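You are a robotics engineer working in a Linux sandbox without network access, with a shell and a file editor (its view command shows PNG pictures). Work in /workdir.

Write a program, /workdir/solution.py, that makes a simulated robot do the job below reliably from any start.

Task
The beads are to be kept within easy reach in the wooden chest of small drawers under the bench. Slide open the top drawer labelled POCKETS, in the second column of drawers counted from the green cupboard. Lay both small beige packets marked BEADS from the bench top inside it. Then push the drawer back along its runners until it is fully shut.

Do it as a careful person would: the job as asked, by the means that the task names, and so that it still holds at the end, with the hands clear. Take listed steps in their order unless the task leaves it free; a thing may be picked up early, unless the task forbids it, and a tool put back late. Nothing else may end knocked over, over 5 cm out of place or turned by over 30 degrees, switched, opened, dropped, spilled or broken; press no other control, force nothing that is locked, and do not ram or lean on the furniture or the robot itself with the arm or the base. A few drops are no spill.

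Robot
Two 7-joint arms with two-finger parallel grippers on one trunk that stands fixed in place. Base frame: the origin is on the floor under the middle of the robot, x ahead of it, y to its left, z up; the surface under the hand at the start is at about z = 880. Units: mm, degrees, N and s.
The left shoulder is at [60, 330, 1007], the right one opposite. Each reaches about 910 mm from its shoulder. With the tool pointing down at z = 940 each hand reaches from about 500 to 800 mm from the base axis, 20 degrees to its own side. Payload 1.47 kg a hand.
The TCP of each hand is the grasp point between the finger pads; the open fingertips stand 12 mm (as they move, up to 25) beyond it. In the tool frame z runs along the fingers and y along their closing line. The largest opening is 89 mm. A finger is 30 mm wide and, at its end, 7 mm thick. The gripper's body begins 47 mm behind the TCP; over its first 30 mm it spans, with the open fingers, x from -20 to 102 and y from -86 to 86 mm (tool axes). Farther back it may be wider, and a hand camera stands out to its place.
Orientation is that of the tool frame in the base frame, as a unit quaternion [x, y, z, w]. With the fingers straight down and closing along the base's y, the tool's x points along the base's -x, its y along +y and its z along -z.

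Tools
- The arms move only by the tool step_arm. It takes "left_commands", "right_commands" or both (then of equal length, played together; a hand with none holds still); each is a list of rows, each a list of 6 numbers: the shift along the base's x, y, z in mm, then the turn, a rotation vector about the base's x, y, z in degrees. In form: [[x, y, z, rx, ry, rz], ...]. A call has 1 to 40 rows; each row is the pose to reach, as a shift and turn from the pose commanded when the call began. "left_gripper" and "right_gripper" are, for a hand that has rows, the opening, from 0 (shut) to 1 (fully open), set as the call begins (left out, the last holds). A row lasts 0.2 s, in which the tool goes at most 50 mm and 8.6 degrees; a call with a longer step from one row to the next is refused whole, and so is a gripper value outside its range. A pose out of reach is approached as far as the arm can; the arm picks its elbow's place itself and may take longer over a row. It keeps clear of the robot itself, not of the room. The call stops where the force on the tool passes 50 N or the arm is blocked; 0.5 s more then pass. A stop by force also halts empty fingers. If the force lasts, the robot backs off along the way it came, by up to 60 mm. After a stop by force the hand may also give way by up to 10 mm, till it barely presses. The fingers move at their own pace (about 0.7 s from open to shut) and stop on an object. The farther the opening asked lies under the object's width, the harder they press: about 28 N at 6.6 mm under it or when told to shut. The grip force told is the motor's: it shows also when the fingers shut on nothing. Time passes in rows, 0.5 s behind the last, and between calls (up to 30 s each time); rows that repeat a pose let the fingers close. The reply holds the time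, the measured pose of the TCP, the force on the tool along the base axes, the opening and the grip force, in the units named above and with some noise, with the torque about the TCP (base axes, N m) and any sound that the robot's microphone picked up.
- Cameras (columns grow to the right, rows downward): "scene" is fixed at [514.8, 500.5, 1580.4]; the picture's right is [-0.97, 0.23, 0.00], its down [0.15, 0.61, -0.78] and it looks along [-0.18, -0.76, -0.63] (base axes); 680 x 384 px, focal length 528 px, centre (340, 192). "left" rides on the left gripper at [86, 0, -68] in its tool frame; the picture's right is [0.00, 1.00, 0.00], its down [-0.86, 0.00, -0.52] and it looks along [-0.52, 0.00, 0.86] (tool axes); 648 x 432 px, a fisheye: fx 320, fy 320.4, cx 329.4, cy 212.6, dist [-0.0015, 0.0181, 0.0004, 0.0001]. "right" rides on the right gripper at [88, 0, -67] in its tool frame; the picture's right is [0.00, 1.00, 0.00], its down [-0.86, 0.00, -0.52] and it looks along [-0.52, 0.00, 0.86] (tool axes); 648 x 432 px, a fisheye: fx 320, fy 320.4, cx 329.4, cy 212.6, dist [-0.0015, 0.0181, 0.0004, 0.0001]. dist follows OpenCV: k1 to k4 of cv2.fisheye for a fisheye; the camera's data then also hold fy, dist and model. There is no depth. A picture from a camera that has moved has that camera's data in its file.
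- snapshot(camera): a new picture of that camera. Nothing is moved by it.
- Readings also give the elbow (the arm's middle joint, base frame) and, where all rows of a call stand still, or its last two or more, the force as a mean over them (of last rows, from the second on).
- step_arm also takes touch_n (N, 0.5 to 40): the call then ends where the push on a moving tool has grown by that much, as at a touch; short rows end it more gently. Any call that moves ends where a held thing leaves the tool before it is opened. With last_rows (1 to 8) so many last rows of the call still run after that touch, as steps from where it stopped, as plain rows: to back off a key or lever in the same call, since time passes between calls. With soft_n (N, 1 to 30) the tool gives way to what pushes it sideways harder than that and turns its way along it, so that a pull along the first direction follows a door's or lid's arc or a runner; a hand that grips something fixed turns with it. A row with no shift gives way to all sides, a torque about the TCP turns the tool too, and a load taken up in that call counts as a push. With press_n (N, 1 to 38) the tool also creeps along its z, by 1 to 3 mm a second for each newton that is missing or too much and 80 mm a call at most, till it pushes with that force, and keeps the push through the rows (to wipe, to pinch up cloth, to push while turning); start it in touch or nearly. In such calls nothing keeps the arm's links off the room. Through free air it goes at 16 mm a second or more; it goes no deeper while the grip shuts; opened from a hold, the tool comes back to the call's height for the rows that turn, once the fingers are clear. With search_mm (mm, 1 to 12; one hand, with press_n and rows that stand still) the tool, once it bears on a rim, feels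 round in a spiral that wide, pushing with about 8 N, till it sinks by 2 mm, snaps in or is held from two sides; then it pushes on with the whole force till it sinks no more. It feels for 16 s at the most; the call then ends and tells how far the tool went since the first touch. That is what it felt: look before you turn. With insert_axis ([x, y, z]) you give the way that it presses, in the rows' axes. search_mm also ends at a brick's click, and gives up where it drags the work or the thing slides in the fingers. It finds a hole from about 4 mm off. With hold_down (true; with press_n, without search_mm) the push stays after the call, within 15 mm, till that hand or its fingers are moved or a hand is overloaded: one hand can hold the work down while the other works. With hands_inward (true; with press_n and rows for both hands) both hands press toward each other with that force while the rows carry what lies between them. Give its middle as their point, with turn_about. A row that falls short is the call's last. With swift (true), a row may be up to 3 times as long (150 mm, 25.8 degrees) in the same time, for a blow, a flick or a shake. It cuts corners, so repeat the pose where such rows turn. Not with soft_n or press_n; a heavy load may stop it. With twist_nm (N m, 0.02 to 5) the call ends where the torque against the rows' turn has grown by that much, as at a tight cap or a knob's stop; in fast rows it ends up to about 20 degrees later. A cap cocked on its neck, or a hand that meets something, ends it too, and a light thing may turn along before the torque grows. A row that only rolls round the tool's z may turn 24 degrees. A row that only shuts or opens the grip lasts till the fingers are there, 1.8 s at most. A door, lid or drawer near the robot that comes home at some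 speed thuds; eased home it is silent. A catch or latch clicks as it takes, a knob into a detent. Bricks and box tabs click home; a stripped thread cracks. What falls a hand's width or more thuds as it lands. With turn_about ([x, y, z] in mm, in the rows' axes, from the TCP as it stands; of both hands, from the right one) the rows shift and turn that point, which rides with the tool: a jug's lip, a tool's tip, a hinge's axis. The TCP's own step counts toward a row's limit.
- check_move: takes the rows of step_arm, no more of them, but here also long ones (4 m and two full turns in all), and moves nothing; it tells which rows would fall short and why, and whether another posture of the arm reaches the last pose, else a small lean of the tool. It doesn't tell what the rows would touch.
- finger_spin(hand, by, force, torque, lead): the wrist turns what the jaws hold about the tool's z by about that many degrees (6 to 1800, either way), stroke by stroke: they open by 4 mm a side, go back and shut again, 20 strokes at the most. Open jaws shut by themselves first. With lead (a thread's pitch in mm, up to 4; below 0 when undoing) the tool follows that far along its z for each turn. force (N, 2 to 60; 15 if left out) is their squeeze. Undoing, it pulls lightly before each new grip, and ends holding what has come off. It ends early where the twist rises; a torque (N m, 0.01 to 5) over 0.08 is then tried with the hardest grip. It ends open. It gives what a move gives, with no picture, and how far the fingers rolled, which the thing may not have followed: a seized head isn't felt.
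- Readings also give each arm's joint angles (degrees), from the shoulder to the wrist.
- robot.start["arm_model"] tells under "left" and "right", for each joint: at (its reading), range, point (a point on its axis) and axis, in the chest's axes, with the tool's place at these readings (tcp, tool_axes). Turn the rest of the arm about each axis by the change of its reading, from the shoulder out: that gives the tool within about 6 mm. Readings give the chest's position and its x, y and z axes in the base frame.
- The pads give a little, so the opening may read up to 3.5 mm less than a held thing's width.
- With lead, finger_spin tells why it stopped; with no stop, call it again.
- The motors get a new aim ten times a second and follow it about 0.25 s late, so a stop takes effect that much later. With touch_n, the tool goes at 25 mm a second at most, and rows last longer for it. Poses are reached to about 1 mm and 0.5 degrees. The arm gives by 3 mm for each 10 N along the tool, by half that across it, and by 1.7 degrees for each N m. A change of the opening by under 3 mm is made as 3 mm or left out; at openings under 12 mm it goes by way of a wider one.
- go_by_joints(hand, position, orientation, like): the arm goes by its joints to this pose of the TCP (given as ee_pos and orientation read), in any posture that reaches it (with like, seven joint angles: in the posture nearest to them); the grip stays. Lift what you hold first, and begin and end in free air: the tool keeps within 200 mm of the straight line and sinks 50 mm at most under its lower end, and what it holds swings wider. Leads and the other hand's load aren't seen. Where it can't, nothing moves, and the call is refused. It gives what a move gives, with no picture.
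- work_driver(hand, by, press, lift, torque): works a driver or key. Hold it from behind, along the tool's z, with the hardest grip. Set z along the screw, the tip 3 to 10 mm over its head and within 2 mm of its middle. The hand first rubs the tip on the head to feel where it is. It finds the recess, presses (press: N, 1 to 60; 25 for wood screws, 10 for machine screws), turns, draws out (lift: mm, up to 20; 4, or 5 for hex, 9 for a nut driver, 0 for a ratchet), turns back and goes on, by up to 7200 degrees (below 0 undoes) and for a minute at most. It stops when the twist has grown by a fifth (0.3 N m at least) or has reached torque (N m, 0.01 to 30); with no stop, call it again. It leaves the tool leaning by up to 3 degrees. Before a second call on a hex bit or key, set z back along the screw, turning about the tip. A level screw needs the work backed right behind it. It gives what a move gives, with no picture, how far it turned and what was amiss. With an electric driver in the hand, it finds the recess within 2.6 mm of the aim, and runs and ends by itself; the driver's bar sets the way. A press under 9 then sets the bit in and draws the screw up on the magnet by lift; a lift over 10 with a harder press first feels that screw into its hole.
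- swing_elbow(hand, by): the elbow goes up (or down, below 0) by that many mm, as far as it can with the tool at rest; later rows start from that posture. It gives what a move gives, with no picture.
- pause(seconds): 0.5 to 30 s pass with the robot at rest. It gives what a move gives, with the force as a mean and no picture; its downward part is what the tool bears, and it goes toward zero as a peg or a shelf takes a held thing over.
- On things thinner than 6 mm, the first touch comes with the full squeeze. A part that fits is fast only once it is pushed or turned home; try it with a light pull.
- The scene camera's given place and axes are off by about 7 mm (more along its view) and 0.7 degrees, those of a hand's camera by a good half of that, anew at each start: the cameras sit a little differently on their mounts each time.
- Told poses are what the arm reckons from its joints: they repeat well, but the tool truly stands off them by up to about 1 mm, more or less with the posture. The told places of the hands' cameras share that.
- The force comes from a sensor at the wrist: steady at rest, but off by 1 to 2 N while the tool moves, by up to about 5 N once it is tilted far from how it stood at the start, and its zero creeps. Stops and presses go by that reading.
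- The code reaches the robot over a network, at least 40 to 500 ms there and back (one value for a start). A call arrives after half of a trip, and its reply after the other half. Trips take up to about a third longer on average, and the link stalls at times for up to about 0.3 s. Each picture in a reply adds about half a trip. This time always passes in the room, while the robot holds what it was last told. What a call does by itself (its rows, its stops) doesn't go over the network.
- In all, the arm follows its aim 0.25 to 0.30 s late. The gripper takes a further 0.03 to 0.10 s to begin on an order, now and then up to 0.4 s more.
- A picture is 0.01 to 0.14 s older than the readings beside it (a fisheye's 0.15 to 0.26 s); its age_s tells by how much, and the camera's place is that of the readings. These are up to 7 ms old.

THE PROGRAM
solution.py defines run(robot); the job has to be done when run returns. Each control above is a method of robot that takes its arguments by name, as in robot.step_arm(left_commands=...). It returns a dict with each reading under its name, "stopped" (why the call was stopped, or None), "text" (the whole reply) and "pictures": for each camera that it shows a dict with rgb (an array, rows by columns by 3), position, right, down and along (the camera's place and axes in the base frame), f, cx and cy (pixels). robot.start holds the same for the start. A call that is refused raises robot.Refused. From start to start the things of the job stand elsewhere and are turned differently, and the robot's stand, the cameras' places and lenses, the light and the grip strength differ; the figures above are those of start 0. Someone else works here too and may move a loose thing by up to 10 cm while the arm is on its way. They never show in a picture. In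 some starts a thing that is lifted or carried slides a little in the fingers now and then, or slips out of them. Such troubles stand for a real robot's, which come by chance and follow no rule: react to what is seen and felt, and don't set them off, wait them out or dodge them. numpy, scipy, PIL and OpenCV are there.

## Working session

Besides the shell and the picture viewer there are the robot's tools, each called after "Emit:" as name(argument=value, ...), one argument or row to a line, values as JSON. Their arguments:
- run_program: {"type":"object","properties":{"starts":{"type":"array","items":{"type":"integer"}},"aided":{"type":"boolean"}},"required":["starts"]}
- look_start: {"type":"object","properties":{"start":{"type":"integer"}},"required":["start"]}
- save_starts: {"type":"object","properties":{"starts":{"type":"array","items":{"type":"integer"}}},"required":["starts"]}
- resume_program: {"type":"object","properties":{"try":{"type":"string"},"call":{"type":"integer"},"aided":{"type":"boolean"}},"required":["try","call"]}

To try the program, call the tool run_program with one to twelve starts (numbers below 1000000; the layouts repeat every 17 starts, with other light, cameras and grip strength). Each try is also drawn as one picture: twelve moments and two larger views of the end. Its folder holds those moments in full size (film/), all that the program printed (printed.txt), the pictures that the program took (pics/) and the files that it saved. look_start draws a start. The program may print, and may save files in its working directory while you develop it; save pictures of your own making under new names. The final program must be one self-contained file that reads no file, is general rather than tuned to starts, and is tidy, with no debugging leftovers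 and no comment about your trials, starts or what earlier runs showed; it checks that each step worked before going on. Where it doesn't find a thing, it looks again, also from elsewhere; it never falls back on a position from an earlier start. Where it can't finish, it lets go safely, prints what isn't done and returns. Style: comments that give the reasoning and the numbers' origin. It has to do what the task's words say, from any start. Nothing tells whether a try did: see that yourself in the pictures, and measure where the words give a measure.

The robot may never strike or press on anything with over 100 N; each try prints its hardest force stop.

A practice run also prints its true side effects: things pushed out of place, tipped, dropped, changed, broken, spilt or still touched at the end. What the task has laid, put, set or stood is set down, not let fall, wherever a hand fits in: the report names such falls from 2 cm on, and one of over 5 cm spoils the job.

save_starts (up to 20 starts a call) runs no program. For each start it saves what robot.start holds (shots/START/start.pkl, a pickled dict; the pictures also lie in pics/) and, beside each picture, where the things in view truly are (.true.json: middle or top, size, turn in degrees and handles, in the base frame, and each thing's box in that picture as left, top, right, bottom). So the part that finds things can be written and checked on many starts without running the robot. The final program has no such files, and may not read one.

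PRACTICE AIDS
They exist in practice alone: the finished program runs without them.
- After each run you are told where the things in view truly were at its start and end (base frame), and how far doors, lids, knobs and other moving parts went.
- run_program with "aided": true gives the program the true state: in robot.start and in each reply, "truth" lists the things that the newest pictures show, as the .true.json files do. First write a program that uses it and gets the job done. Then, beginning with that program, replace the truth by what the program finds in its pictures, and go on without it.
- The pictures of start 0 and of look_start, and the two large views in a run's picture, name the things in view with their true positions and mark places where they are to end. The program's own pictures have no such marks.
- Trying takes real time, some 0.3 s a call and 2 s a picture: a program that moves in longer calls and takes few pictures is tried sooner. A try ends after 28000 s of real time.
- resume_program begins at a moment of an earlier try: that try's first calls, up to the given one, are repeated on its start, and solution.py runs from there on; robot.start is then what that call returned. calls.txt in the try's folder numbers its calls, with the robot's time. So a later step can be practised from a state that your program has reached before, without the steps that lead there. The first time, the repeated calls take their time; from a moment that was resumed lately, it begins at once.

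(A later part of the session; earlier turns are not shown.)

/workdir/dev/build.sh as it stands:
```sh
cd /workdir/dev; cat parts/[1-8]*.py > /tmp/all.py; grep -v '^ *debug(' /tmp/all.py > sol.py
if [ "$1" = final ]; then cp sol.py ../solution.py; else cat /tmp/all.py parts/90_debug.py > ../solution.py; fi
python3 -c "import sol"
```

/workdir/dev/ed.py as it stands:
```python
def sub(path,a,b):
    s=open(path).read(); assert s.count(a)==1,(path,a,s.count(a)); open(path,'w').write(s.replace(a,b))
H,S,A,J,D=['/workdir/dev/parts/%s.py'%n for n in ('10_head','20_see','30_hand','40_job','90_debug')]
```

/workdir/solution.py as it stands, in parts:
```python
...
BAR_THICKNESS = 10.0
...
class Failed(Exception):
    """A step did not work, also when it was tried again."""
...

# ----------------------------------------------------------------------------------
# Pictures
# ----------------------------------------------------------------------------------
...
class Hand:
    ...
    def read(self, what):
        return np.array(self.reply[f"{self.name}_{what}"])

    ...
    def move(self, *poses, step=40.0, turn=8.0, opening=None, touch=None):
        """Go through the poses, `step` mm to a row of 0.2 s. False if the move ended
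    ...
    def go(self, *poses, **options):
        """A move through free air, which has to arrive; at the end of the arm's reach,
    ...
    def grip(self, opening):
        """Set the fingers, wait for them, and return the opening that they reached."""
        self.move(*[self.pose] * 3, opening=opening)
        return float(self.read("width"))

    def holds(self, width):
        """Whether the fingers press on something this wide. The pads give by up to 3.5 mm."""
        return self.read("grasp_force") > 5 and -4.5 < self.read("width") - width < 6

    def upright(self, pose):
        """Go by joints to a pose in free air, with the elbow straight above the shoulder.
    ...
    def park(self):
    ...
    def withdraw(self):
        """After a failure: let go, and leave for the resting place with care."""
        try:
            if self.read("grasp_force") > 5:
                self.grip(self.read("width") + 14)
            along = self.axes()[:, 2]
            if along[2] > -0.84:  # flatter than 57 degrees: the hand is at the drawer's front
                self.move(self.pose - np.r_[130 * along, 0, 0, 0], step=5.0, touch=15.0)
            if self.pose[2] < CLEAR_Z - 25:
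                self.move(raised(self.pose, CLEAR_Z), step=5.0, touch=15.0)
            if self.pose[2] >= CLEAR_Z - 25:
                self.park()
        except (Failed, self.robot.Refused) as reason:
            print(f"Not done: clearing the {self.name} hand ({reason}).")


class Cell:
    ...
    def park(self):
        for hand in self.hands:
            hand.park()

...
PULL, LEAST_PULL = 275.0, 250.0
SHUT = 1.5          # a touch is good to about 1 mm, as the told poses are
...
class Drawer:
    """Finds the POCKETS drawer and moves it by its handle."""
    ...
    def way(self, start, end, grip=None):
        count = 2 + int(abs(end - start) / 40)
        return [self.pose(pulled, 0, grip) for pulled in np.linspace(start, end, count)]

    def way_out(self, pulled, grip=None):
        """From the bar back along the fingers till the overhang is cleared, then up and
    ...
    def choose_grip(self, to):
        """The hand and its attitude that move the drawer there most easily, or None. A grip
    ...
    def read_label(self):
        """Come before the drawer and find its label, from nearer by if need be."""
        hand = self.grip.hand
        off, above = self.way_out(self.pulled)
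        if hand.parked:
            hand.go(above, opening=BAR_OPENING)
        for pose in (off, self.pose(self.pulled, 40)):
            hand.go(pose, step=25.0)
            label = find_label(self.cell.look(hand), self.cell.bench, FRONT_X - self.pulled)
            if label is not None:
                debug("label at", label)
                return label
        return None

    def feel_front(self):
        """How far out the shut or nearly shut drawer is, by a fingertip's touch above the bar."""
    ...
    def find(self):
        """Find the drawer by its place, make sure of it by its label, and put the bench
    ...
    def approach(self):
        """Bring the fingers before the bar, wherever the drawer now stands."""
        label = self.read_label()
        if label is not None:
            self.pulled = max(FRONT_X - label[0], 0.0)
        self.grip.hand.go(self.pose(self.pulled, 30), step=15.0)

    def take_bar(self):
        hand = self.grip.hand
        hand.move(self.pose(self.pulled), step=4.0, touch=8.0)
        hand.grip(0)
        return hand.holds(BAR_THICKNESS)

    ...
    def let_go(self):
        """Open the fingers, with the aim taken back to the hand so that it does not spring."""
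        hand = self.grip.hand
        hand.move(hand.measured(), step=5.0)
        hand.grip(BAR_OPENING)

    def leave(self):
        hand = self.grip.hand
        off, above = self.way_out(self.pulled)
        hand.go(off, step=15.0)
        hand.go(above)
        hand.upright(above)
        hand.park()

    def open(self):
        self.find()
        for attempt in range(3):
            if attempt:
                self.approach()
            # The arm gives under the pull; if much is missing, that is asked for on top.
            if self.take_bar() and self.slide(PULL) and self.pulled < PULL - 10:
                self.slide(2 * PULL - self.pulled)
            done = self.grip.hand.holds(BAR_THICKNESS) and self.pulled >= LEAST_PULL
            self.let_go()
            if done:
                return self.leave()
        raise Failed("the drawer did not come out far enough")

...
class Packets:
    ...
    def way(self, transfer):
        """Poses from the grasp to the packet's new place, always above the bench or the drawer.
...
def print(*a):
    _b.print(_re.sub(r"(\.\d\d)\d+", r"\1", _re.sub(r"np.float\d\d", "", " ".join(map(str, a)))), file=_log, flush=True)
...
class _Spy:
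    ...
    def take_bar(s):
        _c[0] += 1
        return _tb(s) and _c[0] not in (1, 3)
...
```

```bash
cd /workdir/runs; grep -E "^  \[11[5-9]\]" 017_start35/log.txt | sed -E 's/row [0-9, ]+ \(//' | cut -c1-175; for d in 016_start35 013_start9 012_start1; do echo $d; tac $d/log.txt | awk '/in drawer/{exit} {print}' | tac | grep -E "q\[" | sed -n 1,9p | cut -c1-200; done; sed -n 5,24p 017_start35/log.txt | cut -c1-130
```

```text
  [115] check_move right hand would fall short: row 15: the arm would meet the robot's bo
  [116] check_move right hand would fall short: row 16: the arm would meet the robot'
  [117] check_move right hand would fall short: row 21: the arm would meet the other arm; short by 42.0 mm and 6.0 degrees; another posture o
  [118] check_move right hand would fall short: row 33: the arm would meet the robot's body; short by 17.0 mm and 0.0 degrees; another posture of the arm reaches the last pose
  [119] check_move right hand would fall short: row 15: the arm would meet the robot's bo
016_start35
  [206] 403s l [600.7, 221.8, 1050.7] q[-85, -48, 75, 112, 56, 64, -24] F[0.6, 0.2, -0.7] w88.9/0
  [210] 409s l [601.3, -27.6, 1049.5] q[-88, -58, 86, 84, 56, 72, 6] F[0.6, 0.0, -0.1] w88.9/0
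  [214] 415s l [600.5, 472.0, 1050.3] q[-112, -31, 80, 110, 50, 60, -48] F[0.2, -0.1, -0.6] w88.9/0
  [218] 421s l [250.5, 659.8, 1060.7] q[-124, -33, 49, 120, 24, 84, -38] F[0.1, 0.3, -0.6] w88.9/0
  [219] 423s l [250.1, 659.5, 1059.7] q[-58, -19, -2, 121, 0, 78, -14] F[0.4, -0.1, -0.6] w88.9/0
  [221] 428s r [600.8, -277.9, 1050.4] q[-27, -6, 32, 118, 1, 42, 5] F[0.0, 1.0, 0.8] w88.9/0
  [225] 435s r [250.7, -658.3, 1060.7] q[-54, -20, -5, 121, -2, 78, 7] F[-0.1, 0.3, 0.1] w88.9/0
  [226] 437s r [250.5, -658.4, 1060.6] q[-60, -19, 1, 121, 0, 78, 5] F[-0.2, 0.5, 0.2] w88.9/0
  [228] 441s l [598.3, 721.5, 1051.0] q[-46, 23, 7, 81, 16, 58, -46] F[0.1, -0.1, -0.7] w88.9/0
013_start9
  [84] 190s l [250.6, 658.5, 1059.6] q[-111, -27, 40, 121, 18, 81, 1] F[0.4, -0.4, 0.4] w88.8/0
  [85] 192s l [250.8, 658.5, 1059.4] q[-58, -19, -1, 121, 0, 78, 18] F[0.1, -0.3, 0.1] w88.8/0
  [86] 197s r [253.9, 100.9, 1019.9] q[-31, -32, 80, 108, 32, 80, -48] F[-0.4, -0.6, -0.4] w28.4/0
  [87] 201s r [254.6, 200.9, 797.0] q[39, 32, 41, 120, -89, 46, 50] F[0.0, -0.7, 0.1] w28.4/0
  [90] 205s r [270.9, 209.6, 774.6] q[40, 37, 39, 116, -93, 46, 50] F[-0.3, -0.4, -0.1] w28.4/0
  [91] 208s r [287.3, 216.6, 751.2] q[41, 41, 36, 113, -96, 46, 51] F[-0.6, -0.4, -0.1] w28.4/0
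  [92] 209s r [287.8, 216.5, 751.6] q[40, 41, 36, 113, -96, 45, 50] F[1.2, -0.4, 0.9] w9.7/28
  [93] 214s r [525.7, 216.5, 747.2] q[39, 55, 22, 91, -123, 48, 52] F[-7.3, -4.1, 2.3] w9.7/28
  [94] 220s r [553.4, 216.8, 746.9] q[38, 58, 21, 86, -123, 45, 50] F[0.7, -0.4, -0.5] w9.7/28 heard: thud stopped in row 25 (right hand): TOUCH
012_start1
  [87] 170s l [251.0, 657.7, 1060.3] q[-94, -23, 28, 121, 11, 79, 7] F[0.1, -0.1, -0.1] w88.8/0
  [88] 173s l [249.7, 658.7, 1060.2] q[-59, -19, -1, 121, 0, 78, 17] F[-0.1, 0.1, 0.0] w88.8/0
  [89] 178s r [250.9, -42.5, 1028.0] q[-2, -40, 44, 130, 27, 82, -20] F[0.2, 0.0, 0.4] w27.5/0
  [90] 180s r [251.9, 103.6, 1020.3] q[-11, -3, 75, 109, 3, 72, -26] F[0.0, 0.0, -0.2] w27.5/0
  [91] 182s r [251.3, 203.9, 798.8] q[39, 33, 42, 119, -88, 47, 49] F[0.5, 1.4, 2.4] w27.5/0
  [94] 185s r [269.0, 211.5, 773.9] q[40, 37, 40, 116, -93, 46, 50] F[0.1, 1.3, 2.3] w27.5/0
  [95] 187s r [285.7, 219.4, 751.4] q[40, 42, 37, 112, -96, 46, 51] F[0.0, 1.6, 2.3] w27.5/0
  [96] 189s r [286.3, 219.3, 752.1] q[40, 42, 37, 112, -96, 46, 50] F[2.5, 1.3, 4.2] w9.7/26
  [97] 194s r [524.6, 219.3, 747.3] q[39, 56, 22, 90, -122, 48, 51] F[-6.6, -0.7, 6.5] w9.7/26
  [7] 14s r [251.0, -659.1, 1059.9] q[-38, -20, -18, 121, -6, 78, -84] F[0.1, 0.1, 0.1] w27.9/0
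  [8] 16s r [250.4, -659.5, 1060.1] q[-49, -20, -10, 121, -3, 78, -87] F[0.1, 0.2, 0.1] w27.9/0
  [9] check_move right hand would fall short: row 32, 33, 34, 35, 36, 37, 38, 39, 40 (row 32: the arm would meet the other arm; sh
grip right (1, 15) -37
  [11] 21s r [441.1, 77.1, 1020.6] q[-64, -23, 104, 102, 14, 62, -52] F[0.3, 0.3, 0.6] w27.9/0
  [12] 25s r [441.1, 177.1, 810.2] q[-61, -72, 106, 116, -52, -11, 46] F[-0.2, 1.4, 2.1] w27.9/0
  [14] snap right
label 0.89 [ 35.    7.3 774.4]
label at [ 30.    7.8 776.2]
  [15] 30s r [538.6, 214.8, 753.9] q[-83, -80, 114, 92, -48, -8, 42] F[-0.2, 1.3, 1.8] w27.9/0
  [16] 34s r [556.1, 220.7, 744.4] q[-88, -80, 117, 86, -53, -6, 46] F[-0.4, 1.2, 2.1] w27.9/0 stopped in row 21 (right hand): TOU
front felt -1.56
  [17] 36s r [551.7, 219.1, 748.5] q[-86, -80, 116, 87, -53, -6, 46] F[0.1, 1.3, 2.0] w27.9/0
  [18] 37s r [551.7, 219.0, 748.0] q[-86, -80, 116, 87, -53, -6, 46] F[-0.2, 1.4, 2.0] w9.7/28
  [19] 38s r [551.7, 219.0, 748.0] q[-86, -80, 116, 87, -53, -6, 46] F[-0.6, 0.8, 1.9] w9.7/28
  [20] 40s r [551.7, 219.1, 748.1] q[-86, -80, 116, 87, -53, -6, 46] F[0.1, 1.2, 2.0] w28.4/0
  [21] 42s r [443.1, 184.8, 810.7] q[-62, -70, 107, 114, -55, -9, 48] F[-0.5, 1.7, 2.2] w28.4/0
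  [23] snap right
label 0.85 [ 30.   -0.4 775.1]
label at [ 30.   -0.4 775.1]
```

```bash
cd /workdir/runs; tail -27 016_start35/log.txt | grep "q\[" | head -12 | cut -c1-220; sed -n 113,121p 017_start35/calls.txt
```

```text
  [238] 461s r [268.4, 211.0, 775.4] q[39, 37, 40, 116, -93, 46, 50] F[-0.4, 1.5, 1.3] w28.4/0
  [239] 463s r [284.9, 219.0, 751.2] q[40, 42, 37, 112, -96, 46, 51] F[-0.1, 1.7, 1.4] w28.4/0
  [240] 465s r [285.6, 218.1, 751.6] q[40, 42, 37, 112, -96, 46, 50] F[2.3, 0.9, 3.2] w9.7/28
  [241] 466s r [285.6, 218.1, 751.6] q[40, 42, 37, 112, -96, 46, 50] F[1.4, 1.6, 1.4] w9.7/28
  [242] 467s r [285.6, 218.2, 751.7] q[40, 42, 37, 112, -96, 46, 50] F[-0.4, 1.4, 1.3] w28.4/0
  [243] 468s r [252.0, 202.3, 798.8] q[39, 32, 42, 119, -89, 46, 49] F[-0.2, 1.5, 1.6] w28.4/0
  [246] 471s r [267.9, 211.3, 775.2] q[40, 37, 39, 116, -92, 46, 50] F[-0.3, 1.8, 1.4] w28.4/0
  [247] 474s r [284.7, 218.7, 751.4] q[41, 42, 37, 112, -96, 46, 51] F[-0.2, 1.5, 1.3] w28.4/0
  [248] 475s r [285.2, 218.6, 751.8] q[41, 42, 37, 112, -96, 46, 50] F[2.1, 1.7, 3.2] w9.7/28
  [249] 480s r [533.7, 218.7, 747.3] q[40, 56, 20, 89, -122, 46, 51] F[-6.0, -3.1, 5.7] w9.7/28
  [250] 489s r [556.2, 220.9, 745.3] q[38, 58, 20, 84, -122, 43, 49] F[-17.8, -7.7, 6.9] w9.7/28
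  [251] 490s r [556.2, 221.0, 745.3] q[38, 59, 22, 85, -123, 44, 48] F[0.5, 1.2, 2.1] w9.7/28
113 210.7 s step_arm
114 211.6 s go_by_joints
115 211.8 s check_move
116 212.0 s check_move
117 212.2 s check_move
118 212.3 s check_move
119 212.5 s check_move
120 212.7 s check_move
121 212.9 s check_move
```

```bash
cd /workdir/dev; python3 - <<'E'
from ed import *
a=open(J).read()
i=a.index('    def open(self):');j=a.index('# ----------------------------------------------------------------------------------\n# The packets')
a=a[:i]+'''    def pull(self, attempt):
        if attempt:  # at first the hand is still there, from finding the drawer
            self.approach()
        # The arm gives under the pull; if much is missing, that is asked for on top.
        if self.take_bar() and self.slide(PULL) and self.pulled < PULL - 10:
            self.slide(2 * PULL - self.pulled)
        done = self.grip.hand.holds(BAR_THICKNESS) and self.pulled >= LEAST_PULL
        self.let_go()
        return done

    def push(self, attempt):
        self.approach()
        if self.take_bar() and self.slide(min(self.pulled, 12.0)):
            # It is eased home at 4 mm a second, till the push has grown by 8 N. More is
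            # asked only if that fails, as from 16 N on the bar slides in the fingers.
            self.slide(-10.0 * (1 + attempt), step=0.8, touch=8.0 + 12 * attempt)
        self.let_go()
        if self.pulled < 6:  # the hand's pose is no proof; a touch of the front is
            self.pulled = self.feel_front()
        return self.pulled < SHUT

    def work(self, stroke, to):
        """Make the stroke and leave. If it fails, the hand begins anew from its resting
        place, with a grip that the robot has checked for the rest of the way."""
        for attempt in range(3):
            if attempt:
                self.grip.hand.withdraw()
                self.grip = self.choose_grip(to) or self.grip
            try:
                if stroke(attempt):
                    return self.leave()
                reason = f"the drawer stands out by about {self.pulled:.0f} mm"
            except Failed as failure:
                reason = failure
        raise Failed(reason)

    def open(self):
        self.find()
        self.work(self.pull, PULL)

    def shut(self):
        self.cell.park()
        self.work(self.push, 0.0)


'''+a[j:]
open(J,'w').write(a)
sub(J,'''        off, above = self.way_out(self.pulled)
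        hand.go(off, step=15.0)
        hand.go(above)
        hand.upright(above)
        hand.park()
''','''        off, above = self.way_out(self.pulled)
        if hand.move(off, step=15.0) and hand.move(above):
            hand.upright(above)
            hand.park()
        else:
            hand.withdraw()
''')
sub(A,'''"""After a failure: let go, and leave for the resting place with care."""''','''"""After a failure: let go, and leave for the resting place with care."""''')
E
cat > faults.py <<'E'


import os
_n = int(os.getcwd().split("start")[-1])
_slide, _c = Drawer.slide, {"pull": 0, "push": 0}
def slide(s, to, step=15.0, touch=None):
    k = "pull" if to > 100 else "push"
    _c[k] += 1
    if _c[k] == 1:
        print("FAULT slide")
        _slide(s, {35: (130, 270), 34: (20, 130), 49: (240, 240), 46: (130, 268)}[_n][k == "push"]); return False
    return _slide(s, to, step, touch)
Drawer.slide = slide
E
sh build.sh; cat faults.py >> ../solution.py
```

```text
(no output)
```

Emit:
run_program(
  starts=[34,35,46,49],
)

```text
start 34: the program ran to its end; ended at 355 s after 151 calls; force stops 0; side effects: none; picture: runs/018_start34/film.png
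truly, at the start (base frame, mm): pockets drawer middle [724.0, -415.0, 732.0], slid to 0.0 (shut 0.0, open 328.0); sealed beads packet middle [571.0, -325.0, 889.0], turned -169.0 degrees; sealed beads packet middle [513.0, -420.0, 889.0], turned -121.0 degrees; stiff felt sleeve middle [325.0, -651.0, 882.0], turned -135.0 degrees; heat press power key middle [615.0, -516.0, 967.0], slid to -0.0 (shut 0.0, open 3.0); heat press heat dial middle [686.0, -587.0, 975.0], turned to 60.0 degrees (shut 0.0, open 120.0); stiff felt sleeve middle [170.0, -806.0, 882.0], turned -135.0 degrees; wax drawer middle [540.0, -599.0, 732.0], slid to 0.0 (shut 0.0, open 328.0)
truly, at the end (base frame, mm): pockets drawer middle [724.0, -415.0, 732.0], slid to 0.0 (shut 0.0, open 328.0); stiff felt sleeve middle [325.0, -651.0, 882.0], turned -135.0 degrees; stiff felt sleeve middle [170.0, -806.0, 882.0], turned -135.0 degrees; heat press power key middle [615.0, -516.0, 967.0], slid to -0.0 (shut 0.0, open 3.0); wax drawer middle [540.0, -599.0, 732.0], slid to 0.0 (shut 0.0, open 328.0); heat press heat dial middle [686.0, -587.0, 975.0], turned to 60.0 degrees (shut 0.0, open 120.0)
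truly, parts that move: pockets drawer slides from 0 (shut) to 328 (open) mm: 0 at the start, 0 to 272.3 on the way, 0 at the end; heat press power key slides from 0 (shut) to 3 (open) mm: -0 at the start, -0 to -0 on the way, -0 at the end; heat press heat dial turns from 0 (shut) to 120 (open) degrees: 60 at the start, 60 to 60 on the way, 60 at the end; wax drawer slides from 0 (shut) to 328 (open) mm: 0 at the start, 0 to 0 on the way, 0 at the end; collars drawer slides from 0 (shut) to 328 (open) mm: 0 at the start, 0 to 0 on the way, 0 at the end; hooks drawer slides from 0 (shut) to 328 (open) mm: 0 at the start, 0 to 0 on the way, 0 at the end; polish drawer slides from 0 (shut) to 328 (open) mm: 0 at the start, 0 to 0 on the way, 0 at the end; chalk drawer slides from 0 (shut) to 328 (open) mm: 0 at the start, 0 to 0 on the way, 0 at the end

start 35: the program ran to its end; ended at 338 s after 168 calls; force stops 0; side effects: none; picture: runs/018_start35/film.png
truly, at the start (base frame, mm): pockets drawer middle [755.0, 219.0, 732.0], slid to 0.0 (shut 0.0, open 328.0); sealed beads packet middle [661.0, 236.0, 889.0], turned -131.0 degrees; sealed beads packet middle [596.0, -79.0, 889.0], turned 73.0 degrees; stiff felt sleeve middle [640.0, -230.0, 882.0], turned -90.0 degrees; transfer film middle [640.0, 590.0, 880.0], turned -90.0 degrees; heat press heat dial middle [850.0, 70.0, 975.0], turned to 60.0 degrees (shut 0.0, open 120.0)
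truly, at the end (base frame, mm): pockets drawer middle [755.0, 219.0, 732.0], slid to 0.0 (shut 0.0, open 328.0); sealed beads packet middle [709.0, 171.0, 708.0], turned 90.0 degrees; sealed beads packet middle [709.0, 269.0, 708.0], turned 90.0 degrees; transfer film middle [640.0, 690.0, 880.0], turned -90.0 degrees; transfer film middle [640.0, 590.0, 880.0], turned -90.0 degrees; dusty loafer middle [640.0, -780.0, 922.0], turned 180.0 degrees; snap fastener middle [620.0, 820.0, 883.0], turned 180.0 degrees
truly, parts that move: pockets drawer slides from 0 (shut) to 328 (open) mm: 0 at the start, 0 to 271.2 on the way, 0 at the end; heat press heat dial turns from 0 (shut) to 120 (open) degrees: 60 at the start, 60 to 60 on the way, 60 at the end; wax drawer slides from 0 (shut) to 328 (open) mm: 0 at the start, 0 to 0 on the way, 0 at the end; collars drawer slides from 0 (shut) to 328 (open) mm: 0 at the start, 0 to 0 on the way, 0 at the end; hooks drawer slides from 0 (shut) to 328 (open) mm: 0 at the start, 0 to 0 on the way, 0 at the end; polish drawer slides from 0 (shut) to 328 (open) mm: 0 at the start, 0 to 0 on the way, 0 at the end; chalk drawer slides from 0 (shut) to 328 (open) mm: 0 at the start, 0 to 0 on the way, 0 at the end; cuffs drawer slides from 0 (shut) to 328 (open) mm: 0 at the start, 0 to 0 on the way, 0 at the end

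start 46: the program ran to its end; ended at 315 s after 159 calls; force stops 0; side effects: none; picture: runs/018_start46/film.png
truly, at the start (base frame, mm): pockets drawer middle [618.0, -450.0, 732.0], slid to 0.0 (shut 0.0, open 328.0); sealed beads packet middle [513.0, -298.0, 889.0], turned 49.0 degrees; sealed beads packet middle [352.0, -501.0, 889.0], turned 36.0 degrees; heat press power key middle [509.0, -552.0, 967.0], slid to -0.0 (shut 0.0, open 3.0); heat press heat dial middle [580.0, -622.0, 975.0], turned to 60.0 degrees (shut 0.0, open 120.0); heat press platen middle [756.0, -502.0, 1139.0], turned to 0.0 degrees (shut 42.0, open 0.0); stiff felt sleeve middle [219.0, -686.0, 882.0], turned -135.0 degrees; heat press middle [742.0, -573.0, 960.0], turned -135.0 degrees; wax drawer middle [434.0, -634.0, 732.0], slid to 0.0 (shut 0.0, open 328.0)
truly, at the end (base frame, mm): pockets drawer middle [618.0, -450.0, 732.0], slid to 0.0 (shut 0.0, open 328.0); stiff felt sleeve middle [219.0, -686.0, 882.0], turned -135.0 degrees; heat press power key middle [509.0, -552.0, 967.0], slid to -0.0 (shut 0.0, open 3.0); stiff felt sleeve middle [64.0, -841.0, 882.0], turned -135.0 degrees; heat press heat dial middle [580.0, -622.0, 975.0], turned to 60.0 degrees (shut 0.0, open 120.0); wax drawer middle [434.0, -634.0, 732.0], slid to 0.0 (shut 0.0, open 328.0)
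truly, parts that move: pockets drawer slides from 0 (shut) to 328 (open) mm: 0 at the start, 0 to 270.6 on the way, 0 at the end; heat press power key slides from 0 (shut) to 3 (open) mm: -0 at the start, -0 to -0 on the way, -0 at the end; heat press heat dial turns from 0 (shut) to 120 (open) degrees: 60 at the start, 60 to 60 on the way, 60 at the end; heat press platen turns from 42 (shut) to 0 (open) degrees: 0 at the start, 0 to 0 on the way, 0 at the end; wax drawer slides from 0 (shut) to 328 (open) mm: 0 at the start, 0 to 0 on the way, 0 at the end; collars drawer slides from 0 (shut) to 328 (open) mm: 0 at the start, 0 to 0 on the way, 0 at the end; hooks drawer slides from 0 (shut) to 328 (open) mm: 0 at the start, 0 to 0 on the way, 0 at the end; polish drawer slides from 0 (shut) to 328 (open) mm: 0 at the start, 0 to 0 on the way, 0 at the end

start 49: the program ran to its end; ended at 311 s after 142 calls; force stops 0; side effects: none; picture: runs/018_start49/film.png
truly, at the start (base frame, mm): pockets drawer middle [705.0, 119.0, 732.0], slid to 0.0 (shut 0.0, open 328.0); sealed beads packet middle [572.0, -16.0, 889.0], turned -150.0 degrees; sealed beads packet middle [682.0, -184.0, 889.0], turned -108.0 degrees; heat press power key middle [700.0, -30.0, 967.0], slid to -0.0 (shut 0.0, open 3.0); stiff felt sleeve middle [590.0, -330.0, 882.0], turned -90.0 degrees
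truly, at the end (base frame, mm): pockets drawer middle [705.0, 119.0, 732.0], slid to 0.0 (shut 0.0, open 328.0); sealed beads packet middle [660.0, 170.0, 708.0], turned -90.0 degrees; sealed beads packet middle [659.0, 69.0, 708.0], turned 90.0 degrees; transfer film middle [590.0, 590.0, 880.0], turned -90.0 degrees; stiff felt sleeve middle [590.0, -550.0, 882.0], turned -90.0 degrees; transfer film middle [590.0, 490.0, 880.0], turned -90.0 degrees; dusty loafer middle [590.0, -880.0, 922.0], turned 180.0 degrees
truly, parts that move: pockets drawer slides from 0 (shut) to 328 (open) mm: 0 at the start, 0 to 271.5 on the way, 0 at the end; heat press power key slides from 0 (shut) to 3 (open) mm: -0 at the start, -0 to -0 on the way, -0 at the end; heat press heat dial turns from 0 (shut) to 120 (open) degrees: 60 at the start, 60 to 60 on the way, 60 at the end; collars drawer slides from 0 (shut) to 328 (open) mm: 0 at the start, 0 to 0 on the way, 0 at the end; wax drawer slides from 0 (shut) to 328 (open) mm: 0 at the start, 0 to 0 on the way, 0 at the end; hooks drawer slides from 0 (shut) to 328 (open) mm: 0 at the start, 0 to 0 on the way, 0 at the end; chalk drawer slides from 0 (shut) to 328 (open) mm: 0 at the start, 0 to 0 on the way, 0 at the end; polish drawer slides from 0 (shut) to 328 (open) mm: 0 at the start, 0 to 0 on the way, 0 at the end
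```

```bash
cd /workdir/dev && ls -la . parts && cat build.sh && cat parts/10_head.py
```

```text
.:
total 168
drwxr-xr-x 4 agent agent  4096 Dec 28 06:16 .
drwxr-xr-x 7 agent agent  4096 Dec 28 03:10 ..
-rw-r--r-- 1 agent agent  2576 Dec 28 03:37 T.npy
-rw-r--r-- 1 agent agent  1223 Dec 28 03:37 a.py
-rw-r--r-- 1 agent agent   431 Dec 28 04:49 brief.sh
-rw-r--r-- 1 agent agent   229 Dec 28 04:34 build.sh
-rw-r--r-- 1 agent agent  2414 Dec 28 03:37 calib.py
-rw-r--r-- 1 agent agent   224 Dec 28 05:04 ed.py
-rw-r--r-- 1 agent agent   923 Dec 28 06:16 endsheet.py
-rw-r--r-- 1 agent agent   419 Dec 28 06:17 faults.py
-rw-r--r-- 1 agent agent  1937 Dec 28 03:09 head.py
-rw-r--r-- 1 agent agent  1498 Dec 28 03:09 kin.py
-rw-r--r-- 1 agent agent  3051 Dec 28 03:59 lib.py
drwxr-xr-x 2 agent agent  4096 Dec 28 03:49 parts
drwxr-xr-x 2 agent agent  4096 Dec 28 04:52 parts_v1
-rw-r--r-- 1 agent agent 53054 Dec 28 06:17 sol.py
-rw-r--r-- 1 agent agent   793 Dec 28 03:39 t1.py
-rw-r--r-- 1 agent agent   642 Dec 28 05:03 t10.py
-rw-r--r-- 1 agent agent   497 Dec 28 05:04 t11.py
-rw-r--r-- 1 agent agent  1355 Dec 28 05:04 t12.py
-rw-r--r-- 1 agent agent   670 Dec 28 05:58 t13.py
-rw-r--r-- 1 agent agent  1106 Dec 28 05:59 t14.py
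-rw-r--r-- 1 agent agent  1164 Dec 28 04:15 t2.py
-rw-r--r-- 1 agent agent  1497 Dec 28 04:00 t3.py
-rw-r--r-- 1 agent agent   651 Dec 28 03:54 t4.py
-rw-r--r-- 1 agent agent   308 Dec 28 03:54 t5.py
-rw-r--r-- 1 agent agent   779 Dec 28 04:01 t6.py
-rw-r--r-- 1 agent agent  1831 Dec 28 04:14 t7.py
-rw-r--r-- 1 agent agent   742 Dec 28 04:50 t8.py
-rw-r--r-- 1 agent agent   878 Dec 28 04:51 t9.py

parts:
total 72
drwxr-xr-x 2 agent agent  4096 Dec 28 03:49 .
drwxr-xr-x 4 agent agent  4096 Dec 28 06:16 ..
-rw-r--r-- 1 agent agent  3738 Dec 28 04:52 10_head.py
-rw-r--r-- 1 agent agent 14849 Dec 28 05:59 20_see.py
-rw-r--r-- 1 agent agent  9716 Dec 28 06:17 30_hand.py
-rw-r--r-- 1 agent agent 25354 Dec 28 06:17 40_job.py
-rw-r--r-- 1 agent agent  2000 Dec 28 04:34 90_debug.py
cd /workdir/dev; cat parts/[1-8]*.py > /tmp/all.py; grep -v '^ *debug(' /tmp/all.py > sol.py
if [ "$1" = final ]; then cp sol.py ../solution.py; else cat /tmp/all.py parts/90_debug.py > ../solution.py; fi
python3 -c "import sol"
"""Open the POCKETS drawer, lay both BEADS packets in it, and shut it again.

Everything is found with the two hand cameras and by touch; the scene camera is
not used, because the arms often block its view. Units are mm, degrees and N.

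Most of the work is done in the *bench frame*: its origin lies on the floor under
the middle of the shut drawer's handle, x points into the bench, y to the left
along it and z up. A *pose* is (x, y, z, yaw, roll, pitch), see tool_axes().
"""
import itertools
from collections import namedtuple

import cv2
import numpy as np
from scipy.ndimage import map_coordinates, maximum_filter
from scipy.spatial.transform import Rotation

# Sizes of the furniture, measured by touch and in rectified pictures.
BENCH_Z = 880.0           # the bench top, as the task gives it
BENCH_THICKNESS = 40.0
EDGE_X = -30.0            # the bench top overhangs the handle's bar
FRONT_X = 30.0            # the drawer's front stands this far behind the bar
COLUMN_PITCH = 260.5
LABEL_Z = 776.5           # labels of the top row
ROW_PITCH = 151.0
LABEL_SIZE = (70.0, 20.0)
BAR_Z = 743.0
BAR_THICKNESS = 10.0
FLOOR_Z = 699.0           # the drawer's floor
INNER_FRONT_X = 57.0      # inside of the drawer's front wall, from the bar
PACKET = (80.0, 50.0, 18.0)
PRESS_Z = 960.0           # the top of the heat press's front part; its key is 7 mm higher
CLEAR_Z = 1020.0          # with the TCP this high, the fingers pass over that and its dial

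# Outline of an open finger as its own camera sees it (tool frame, the +y finger).
FINGER_OUTLINE = np.array([
    [-13.1, 43.9, -25.6], [-13.1, 44.3, 10.0], [14.9, 43.2, 8.0], [15.9, 46.0, 9.6],
    [15.9, 51.4, 9.5], [15.9, 51.5, -5.8], [15.9, 52.4, -7.4], [15.9, 52.6, -27.7]])
FULL_OPENING = 89.0

UP = np.array([0.0, 0.0, 1.0])


class Failed(Exception):
    """A step did not work, also when it was tried again."""


def heading(degrees):
    """The level unit vector at this angle from the x axis."""
    return np.array([np.cos(np.radians(degrees)), np.sin(np.radians(degrees)), 0.0])


def wrap(degrees, period=360.0):
    return (degrees + period / 2) % period - period / 2


def tool_axes(yaw, roll, pitch):
    """The tool's axes as columns. With no roll or pitch the fingers point down and
    the camera stands out towards heading(yaw). Roll tips them along their closing
    line; pitch then turns them about that line, towards the camera."""
    return Rotation.from_euler("ZXY", [yaw, 180 + roll, pitch], degrees=True).as_matrix()


def tip_length(opening):
    """How far the fingertips stand beyond the TCP: they swing forward as they shut."""
    return float(np.interp(opening, [0, 30, 50, 64, 89], [24.2, 24.2, 22.5, 20.0, 12.0]))


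def fingertips(angles, opening):
    """The outer corners of both fingertips, from the TCP, for a tool at these angles."""
    corners = itertools.product((-15, 15), (-opening / 2 - 7, opening / 2 + 7), [tip_length(opening)])
    return np.array(list(corners)) @ tool_axes(*angles).T


class Frame:
    """A level frame, placed in the base frame."""

    def __init__(self, origin=(0.0, 0.0, 0.0), yaw=0.0):
        self.origin, self.yaw = np.array(origin, float), yaw
        self.axes = np.column_stack([heading(yaw), heading(yaw + 90), UP])

    def to_base(self, points):
        return np.asarray(points, float) @ self.axes.T + self.origin

    def from_base(self, points):
        return (np.asarray(points, float) - self.origin) @ self.axes

    def pose(self, point, yaw, roll=0.0, pitch=0.0):
        """A pose of this frame as a pose of the base frame."""
        return np.r_[self.to_base(point), yaw + self.yaw, roll, pitch]

    def shifted(self, x, y):
        return Frame(self.to_base([x, y, 0.0]), self.yaw)
```

```bash
cd /workdir/dev && cat parts/20_see.py
```

```text
# ----------------------------------------------------------------------------------
# Pictures
# ----------------------------------------------------------------------------------

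class View:
    """One fisheye picture of a hand camera, with the hand's own parts masked."""

    def __init__(self, picture, tcp, axes, opening, mount_error=(0.0, 0.0, 0.0)):
        self.picture, self.tcp, self.axes = picture, tcp, axes
        self.position = picture["position"] + axes @ np.asarray(mount_error)
        self.camera_axes = np.column_stack([picture[k] for k in ("right", "down", "along")])
        # In logarithms, shade and exposure only add a constant.
        self.log = np.log(picture["rgb"].astype(np.float32) + 8)
        self.bright = np.percentile(self.log[..., 1], 90)  # the lit bench top, where it is in view
        self.clear = self._clear_pixels(opening)

    def project(self, points):
        x, y, z = np.moveaxis((points - self.position) @ self.camera_axes, -1, 0)
        off_axis = np.hypot(x, y) + 1e-9
        angle = np.arctan2(off_axis, z)
        bent = angle * np.polyval([*self.picture["dist"][::-1], 1.0], angle ** 2) / off_axis
        return np.stack([self.picture["cx"] + self.picture["f"] * bent * x,
                         self.picture["cy"] + self.picture["fy"] * bent * y], -1)

    def project_tool(self, points):
        return self.project(self.tcp + points @ self.axes.T)

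    def _clear_pixels(self, opening):
        rows, columns = np.indices(self.log.shape[:2])
        # The lens's image circle ends about 350 px from its centre.
        radius = np.hypot(columns - self.picture["cx"], rows - self.picture["cy"])
        clear = (radius < 345).astype(np.float32)
        pad, tip = opening / 2, tip_length(opening)
        finger = ((-17, 18), (pad - 3, pad + 11), (tip - 42, tip))
        linkage = ((-17, 18), (pad - 3, pad + 45), (-70, tip - 38))
        body = ((-30, 30), (-5, 56), (-70, -42))
        for box, side in itertools.product((finger, linkage, body), (1, -1)):
            corners = np.array(list(itertools.product(*box))) * [1, side, 1]
            cv2.fillConvexPoly(clear, cv2.convexHull(self.project_tool(corners).astype(np.int32)), 0)
        return clear

    def sample(self, points):
        """Log colours at a 2-D array of base-frame points, and which of them are seen."""
        pixels = self.project(points).astype(np.float32)
        return (cv2.remap(self.log, pixels, None, cv2.INTER_LINEAR, borderMode=cv2.BORDER_REPLICATE),
                cv2.remap(self.clear, pixels, None, cv2.INTER_LINEAR) > 0.99)


def paleness(colours):
    """Blue over red: about -0.6 on wood, -0.3 on a packet, 0 on a label, in any shade."""
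    return colours[..., 2] - colours[..., 0]


def inkiness(colours):
    """Darkness of marks up to 13 pixels wide: print stays, and the hand's shadow goes."""
    return cv2.morphologyEx(colours[..., 1], cv2.MORPH_BLACKHAT,
                            cv2.getStructuringElement(cv2.MORPH_ELLIPSE, (13, 13)))


def span(low, high, step):
    return np.arange(low, high + step / 2, step, dtype=float)


def level_grid(xs, ys, z):
    """Points of a level plane as seen from above: x to the right, y growing with the row."""
    return np.stack(np.broadcast_arrays(xs[None, :], ys[:, None], float(z)), -1)


def upright_grid(x, ys, zs):
    return np.stack(np.broadcast_arrays(float(x), ys[None, :], zs[:, None]), -1)


def mount_error(view):
    """How far the camera sits from its told place (tool axes), and how well that fits.

    The error is some 4 mm, too much for a 10 mm bar. The open black fingers are a
    target at a known place: the camera is shifted until their outline lies on a
    step from dark to bright all round.
    """
    points, tangents = [], []
    for side in (1, -1):
        outline = FINGER_OUTLINE * [1, side, 1]
        for a, b in zip(outline, outline[1:]):
            count = max(2, int(np.linalg.norm(b - a) / 1.5))
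            points += [a + (b - a) * (i + 0.5) / count for i in range(count)]
            tangents += [(b - a) * side] * count
    points = np.array(points)
    tangents = view.project_tool(points + 0.01 * np.array(tangents)) - view.project_tool(points)
    outward = tangents[:, ::-1] * [1, -1] / np.linalg.norm(tangents, axis=1)[:, None]
    brightness = cv2.GaussianBlur(view.log.max(axis=2), (0, 0), 0.8)
    error = np.zeros(3)
    for step, count, pixels in ((1.5, 9, 3.0), (0.5, 4, 1.5), (0.2, 3, 1.5)):
        trials = error + step * np.array(list(itertools.product(range(-count, count + 1), repeat=3)))
        at = view.project_tool(points - trials[:, None])
        outside, inside = (map_coordinates(brightness, (at + s * outward).T[::-1], order=1, mode="nearest")
                           for s in (pixels, -pixels))
        fits = np.tanh((outside - inside) / 0.5).mean(axis=0)
        error = trials[fits.argmax()]
    return error, fits.max()


def correlate(image, template, mask, noise):
    """Normalised correlation with a masked template, at every pixel. Contrast below
    `noise` scores low, so that blank wood matches nothing."""
    weights = (mask / mask.sum()).astype(np.float32)
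    template = template - (template * weights).sum()
    template /= np.sqrt((template ** 2 * weights).sum())
    image = image - image.mean()
    variance = cv2.filter2D(image ** 2, -1, weights) - cv2.filter2D(image, -1, weights) ** 2
    return cv2.filter2D(image, -1, (template * weights).astype(np.float32)) / np.sqrt(
        np.maximum(variance, 0) + noise ** 2)


def inside(along, across, length, width, soft):
    """1 within a centred rectangle and 0 outside it, with an edge `soft` mm wide."""
    depth = np.minimum(length / 2 - np.abs(along), width / 2 - np.abs(across))
    return np.clip(0.5 + depth / soft, 0, 1)


def lettering(word, along, up, length, height, blur):
    """Ink (0 to 1) of a centred word in bold capitals, at the given places of its label."""
    ink = np.zeros((200, 900), np.uint8)
    cv2.putText(ink, word, (20, 150), cv2.FONT_HERSHEY_SIMPLEX, 4, 255, 16)
    x, y, w, h = cv2.boundingRect(ink)
    ink = cv2.GaussianBlur(ink.astype(np.float32) / 255, (0, 0), blur * w / length, sigmaY=blur * h / height)
    return map_coordinates(ink, [y - 0.5 + h * (0.5 - up / height), x - 0.5 + w * (0.5 + along / length)], order=1)


# ----------------------------------------------------------------------------------
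# Finding the bench, the drawer and the packets
# ----------------------------------------------------------------------------------

def edge_strength(views, yaw, distances):
    """How much each line across heading(yaw) looks like the bench's front edge.

    Going into the bench the picture turns brighter twice: from the shaded fronts
    to the board's face, and from that to its top. Steps are capped, so that length
    counts rather than contrast.
    """
    frame, strength = Frame(yaw=yaw), np.zeros(len(distances))
    for view in views:
        camera = frame.from_base(view.position)
        for z in (BENCH_Z, BENCH_Z - BENCH_THICKNESS):
            line = frame.to_base(level_grid(distances, camera[1] + span(-400, 400, 20), z))
            (near, near_seen), (far, far_seen) = (view.sample(line + s * frame.axes[:, 0]) for s in (-2.5, 2.5))
            wood = paleness(far) < -0.15
            steps = np.tanh((far - near)[..., 0] / 0.15) * (near_seen & far_seen & wood)
            strength += steps.sum(axis=0) * ((distances > camera[0]) | (z == BENCH_Z))
    return strength


def find_bench(views):
    """A frame whose x axis meets the bench edge squarely at EDGE_X, or None."""
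    yaw, distance = 0.0, 600.0
    for yaws, distances in ((span(-75, 75, 1.0), span(-400, 400, 4.0)),
                            (span(-1.5, 1.5, 0.1), span(-16, 16, 0.5))):
        table = np.array([edge_strength(views, yaw + a, distance + distances) for a in yaws])
        row, column = np.unravel_index(table.argmax(), table.shape)
        yaw, distance = yaw + yaws[row], distance + distances[column]
    # One edge seen over a third of the searched length is the least to go by.
    return Frame(heading(yaw) * (distance - EDGE_X), yaw) if table.max() > 14 else None


def find_column(views, bench):
    """y of the second column of drawers from the green cupboard, or None.

    The white labels give the columns' places, and the colour of the fronts tells
    where the cupboard ends and the chest begins.
    """
    step = 2.0
    ys, zs = span(-1400, 1400, step), span(420, 800, step)
    rows = [np.abs(zs - (LABEL_Z - i * ROW_PITCH)).argmin() for i in range(3)]
    along, up = np.meshgrid(span(-50, 50, step), span(-18, 18, step))
    label = inside(along, up, *LABEL_SIZE, soft=6)
    labels, green, wood, seen = np.zeros((4, len(ys)))
    for view in views:
        if bench.from_base(view.position)[0] > EDGE_X - 100:
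            continue  # the bench top hides the fronts from here
        colours, clear = view.sample(bench.to_base(upright_grid(FRONT_X, ys, zs)))
        match = correlate(paleness(colours), label, np.ones_like(label), 0.05) * clear
        labels += (np.maximum(maximum_filter(match, (9, 1))[rows], 0) ** 2).sum(axis=0)
        clear &= (zs < 680)[:, None]  # higher up, the overhang may be in the way
        greenness = colours[..., 1] - colours[..., 0]
        green += ((greenness > -0.06) & clear).sum(axis=0)
        wood += ((greenness < -0.13) & clear).sum(axis=0)
        seen += clear.sum(axis=0)

    def share(counts, low, high):
        part = (ys > min(low, high)) & (ys < max(low, high))
        return counts[part].sum() / (seen[part].sum() + 1000)

    comb = sum(np.interp(ys + i * COLUMN_PITCH, ys, labels) for i in range(-5, 6))
    phase = ys[np.where(np.abs(ys) <= COLUMN_PITCH / 2, comb, 0).argmax()]
    best, found = 0.0, None
    for y, towards in itertools.product(phase + COLUMN_PITCH * span(-3, 3, 1), (-1, 1)):
        border = y + towards * 1.5 * COLUMN_PITCH
        cupboard, chest = share(green, border, border + towards * 400), share(wood, y, border)
        if min(cupboard, chest) > 0.4 and cupboard + chest > best:
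            best, found = cupboard + chest, y
    return found


def find_label(view, bench, front):
    """The middle of the POCKETS label on a drawer front within 40 mm of x = front, or None.

    The label's height is known, so the line of sight to it tells how far out the
    drawer stands. That is good to 10 mm only: where it agrees with `front`, that holds.
    """
    step = 0.7
    along, up = np.meshgrid(span(42, -42, -step), span(-14, 14, step))  # it reads towards -y
    paper = inside(along, up, *LABEL_SIZE, soft=2)
    ink = lettering("POCKETS", along, up, 58.5, 9.0, 0.8)
    best, point = 0.0, None
    for x in front + span(-40, 40, 5):
        grid = upright_grid(x, span(-90, 90, step), LABEL_Z + span(-28, 28, step))
        colours, clear = view.sample(bench.to_base(grid))
        is_label = clear & (correlate(paleness(colours), paper, np.ones_like(paper), 0.02) > 0.6)
        # Only the band of the letters is compared, or any word would fit fairly well.
        match = correlate(inkiness(colours), ink, inside(along, up, 66, 9, 1), 0.02) * is_label
        if match.max() > best:
            best, point = match.max(), grid[np.unravel_index(match.argmax(), match.shape)]
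    debug("label", round(best, 2), point)
    if best < 0.55:  # POCKETS scores about 0.85, the other labels under 0.4
        return None
    camera = bench.from_base(view.position)
    sight = point - camera
    point = camera + sight * (LABEL_Z - camera[2]) / sight[2]
    return point if abs(point[0] - front) > 12 else camera + sight * (front - camera[0]) / sight[0]


def is_covered(views, bench, points):
    """Which points over the bench may lie inside the heat press. A point is free once the
    bench was seen through it or right under it; one that was never in view counts as free."""
    places = bench.to_base([points, points * [1, 1, 0] + BENCH_Z * UP])
    seen, free = np.zeros(len(points), bool), points[:, 0] < EDGE_X + 10
    for view in (view for view in views if view.position[2] > PRESS_Z + 25):
        colours, clear = view.sample(places)
        # The press is darker than the lit bench by 0.5 or more; felt, film and packets are
        # not. Shaded wood is as dark, but deeper in colour than slate and greener than red.
        shaded_wood = (paleness(colours) < -0.52) & (colours[..., 1] - colours[..., 0] > -0.45)
        flat = shaded_wood | (colours[..., 1] > view.bright - 0.42)
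        seen, free = seen | clear[1], free | (clear & flat).any(axis=0)
    return seen & ~free


Packet = namedtuple("Packet", "centre yaw score")


def packet_matches(colours, step, yaws):
    """Matches, at every step-th pixel of a level 1 mm grid, with a packet whose length
    lies along each of the yaws: a pale top, a white label of 67 x 32 mm, and on that the
    word, 55 x 11 mm and 4 mm off the middle. Both colour and word have to fit."""
    pale, dark = (cv2.GaussianBlur(image, (0, 0), 0.7 * step)[::step, ::step]
                  for image in (paleness(colours), inkiness(colours)))
    x, y = np.meshgrid(*[span(-60, 60, step)] * 2)
    length, width, _ = PACKET
    matches = []
    for c, s, _ in map(heading, yaws):
        along, up = c * x + s * y, c * y - s * x
        top = inside(along, up, length, width, 3) + inside(along, up, 67, 32, 3)
        colour = correlate(pale, top, inside(along, up, length + 14, width + 14, step), 0.02)
        ink = lettering("BEADS", along, up - 4, 55, 11, step)
        word = correlate(dark, ink, inside(along, up, 66, 31, step), 0.02)
        matches.append(np.sqrt(np.maximum(colour, 0) * np.maximum(word, 0)))
    return np.array(matches)


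def find_packets(view, bench, xs, ys, floor):
    """The packets that lie at height `floor` within the ranges xs and ys, best first."""
    grid = level_grid(span(xs[0] - 40, xs[1] + 40, 1), span(ys[0] - 40, ys[1] + 40, 1), floor + PACKET[2])
    colours, clear = view.sample(bench.to_base(grid))
    yaws = span(0, 350, 10)
    matches = packet_matches(colours, 2, yaws)
    best = np.pad((matches.max(axis=0) * clear[::2, ::2])[20:-20, 20:-20], 20)
    packets = []
    for row, column in np.argwhere((best == maximum_filter(best, 21)) & (best > 0.55)):
        close = level_grid(span(-56, 56, 1), span(-56, 56, 1), 0) + grid[2 * row, 2 * column]
        near = yaws[matches[:, row, column].argmax()] + span(-8, 8, 1)
        fine = packet_matches(view.sample(bench.to_base(close))[0], 1, near)[:, 50:63, 50:63]
        turn, i, j = np.unravel_index(fine.argmax(), fine.shape)
        if fine.max() > 0.68:  # packets score about 0.85; felt, film and the press under 0.6
            packets.append(Packet(close[50 + i, 50 + j], near[turn], fine.max()))
    return sorted(packets, key=lambda packet: -packet.score)
```

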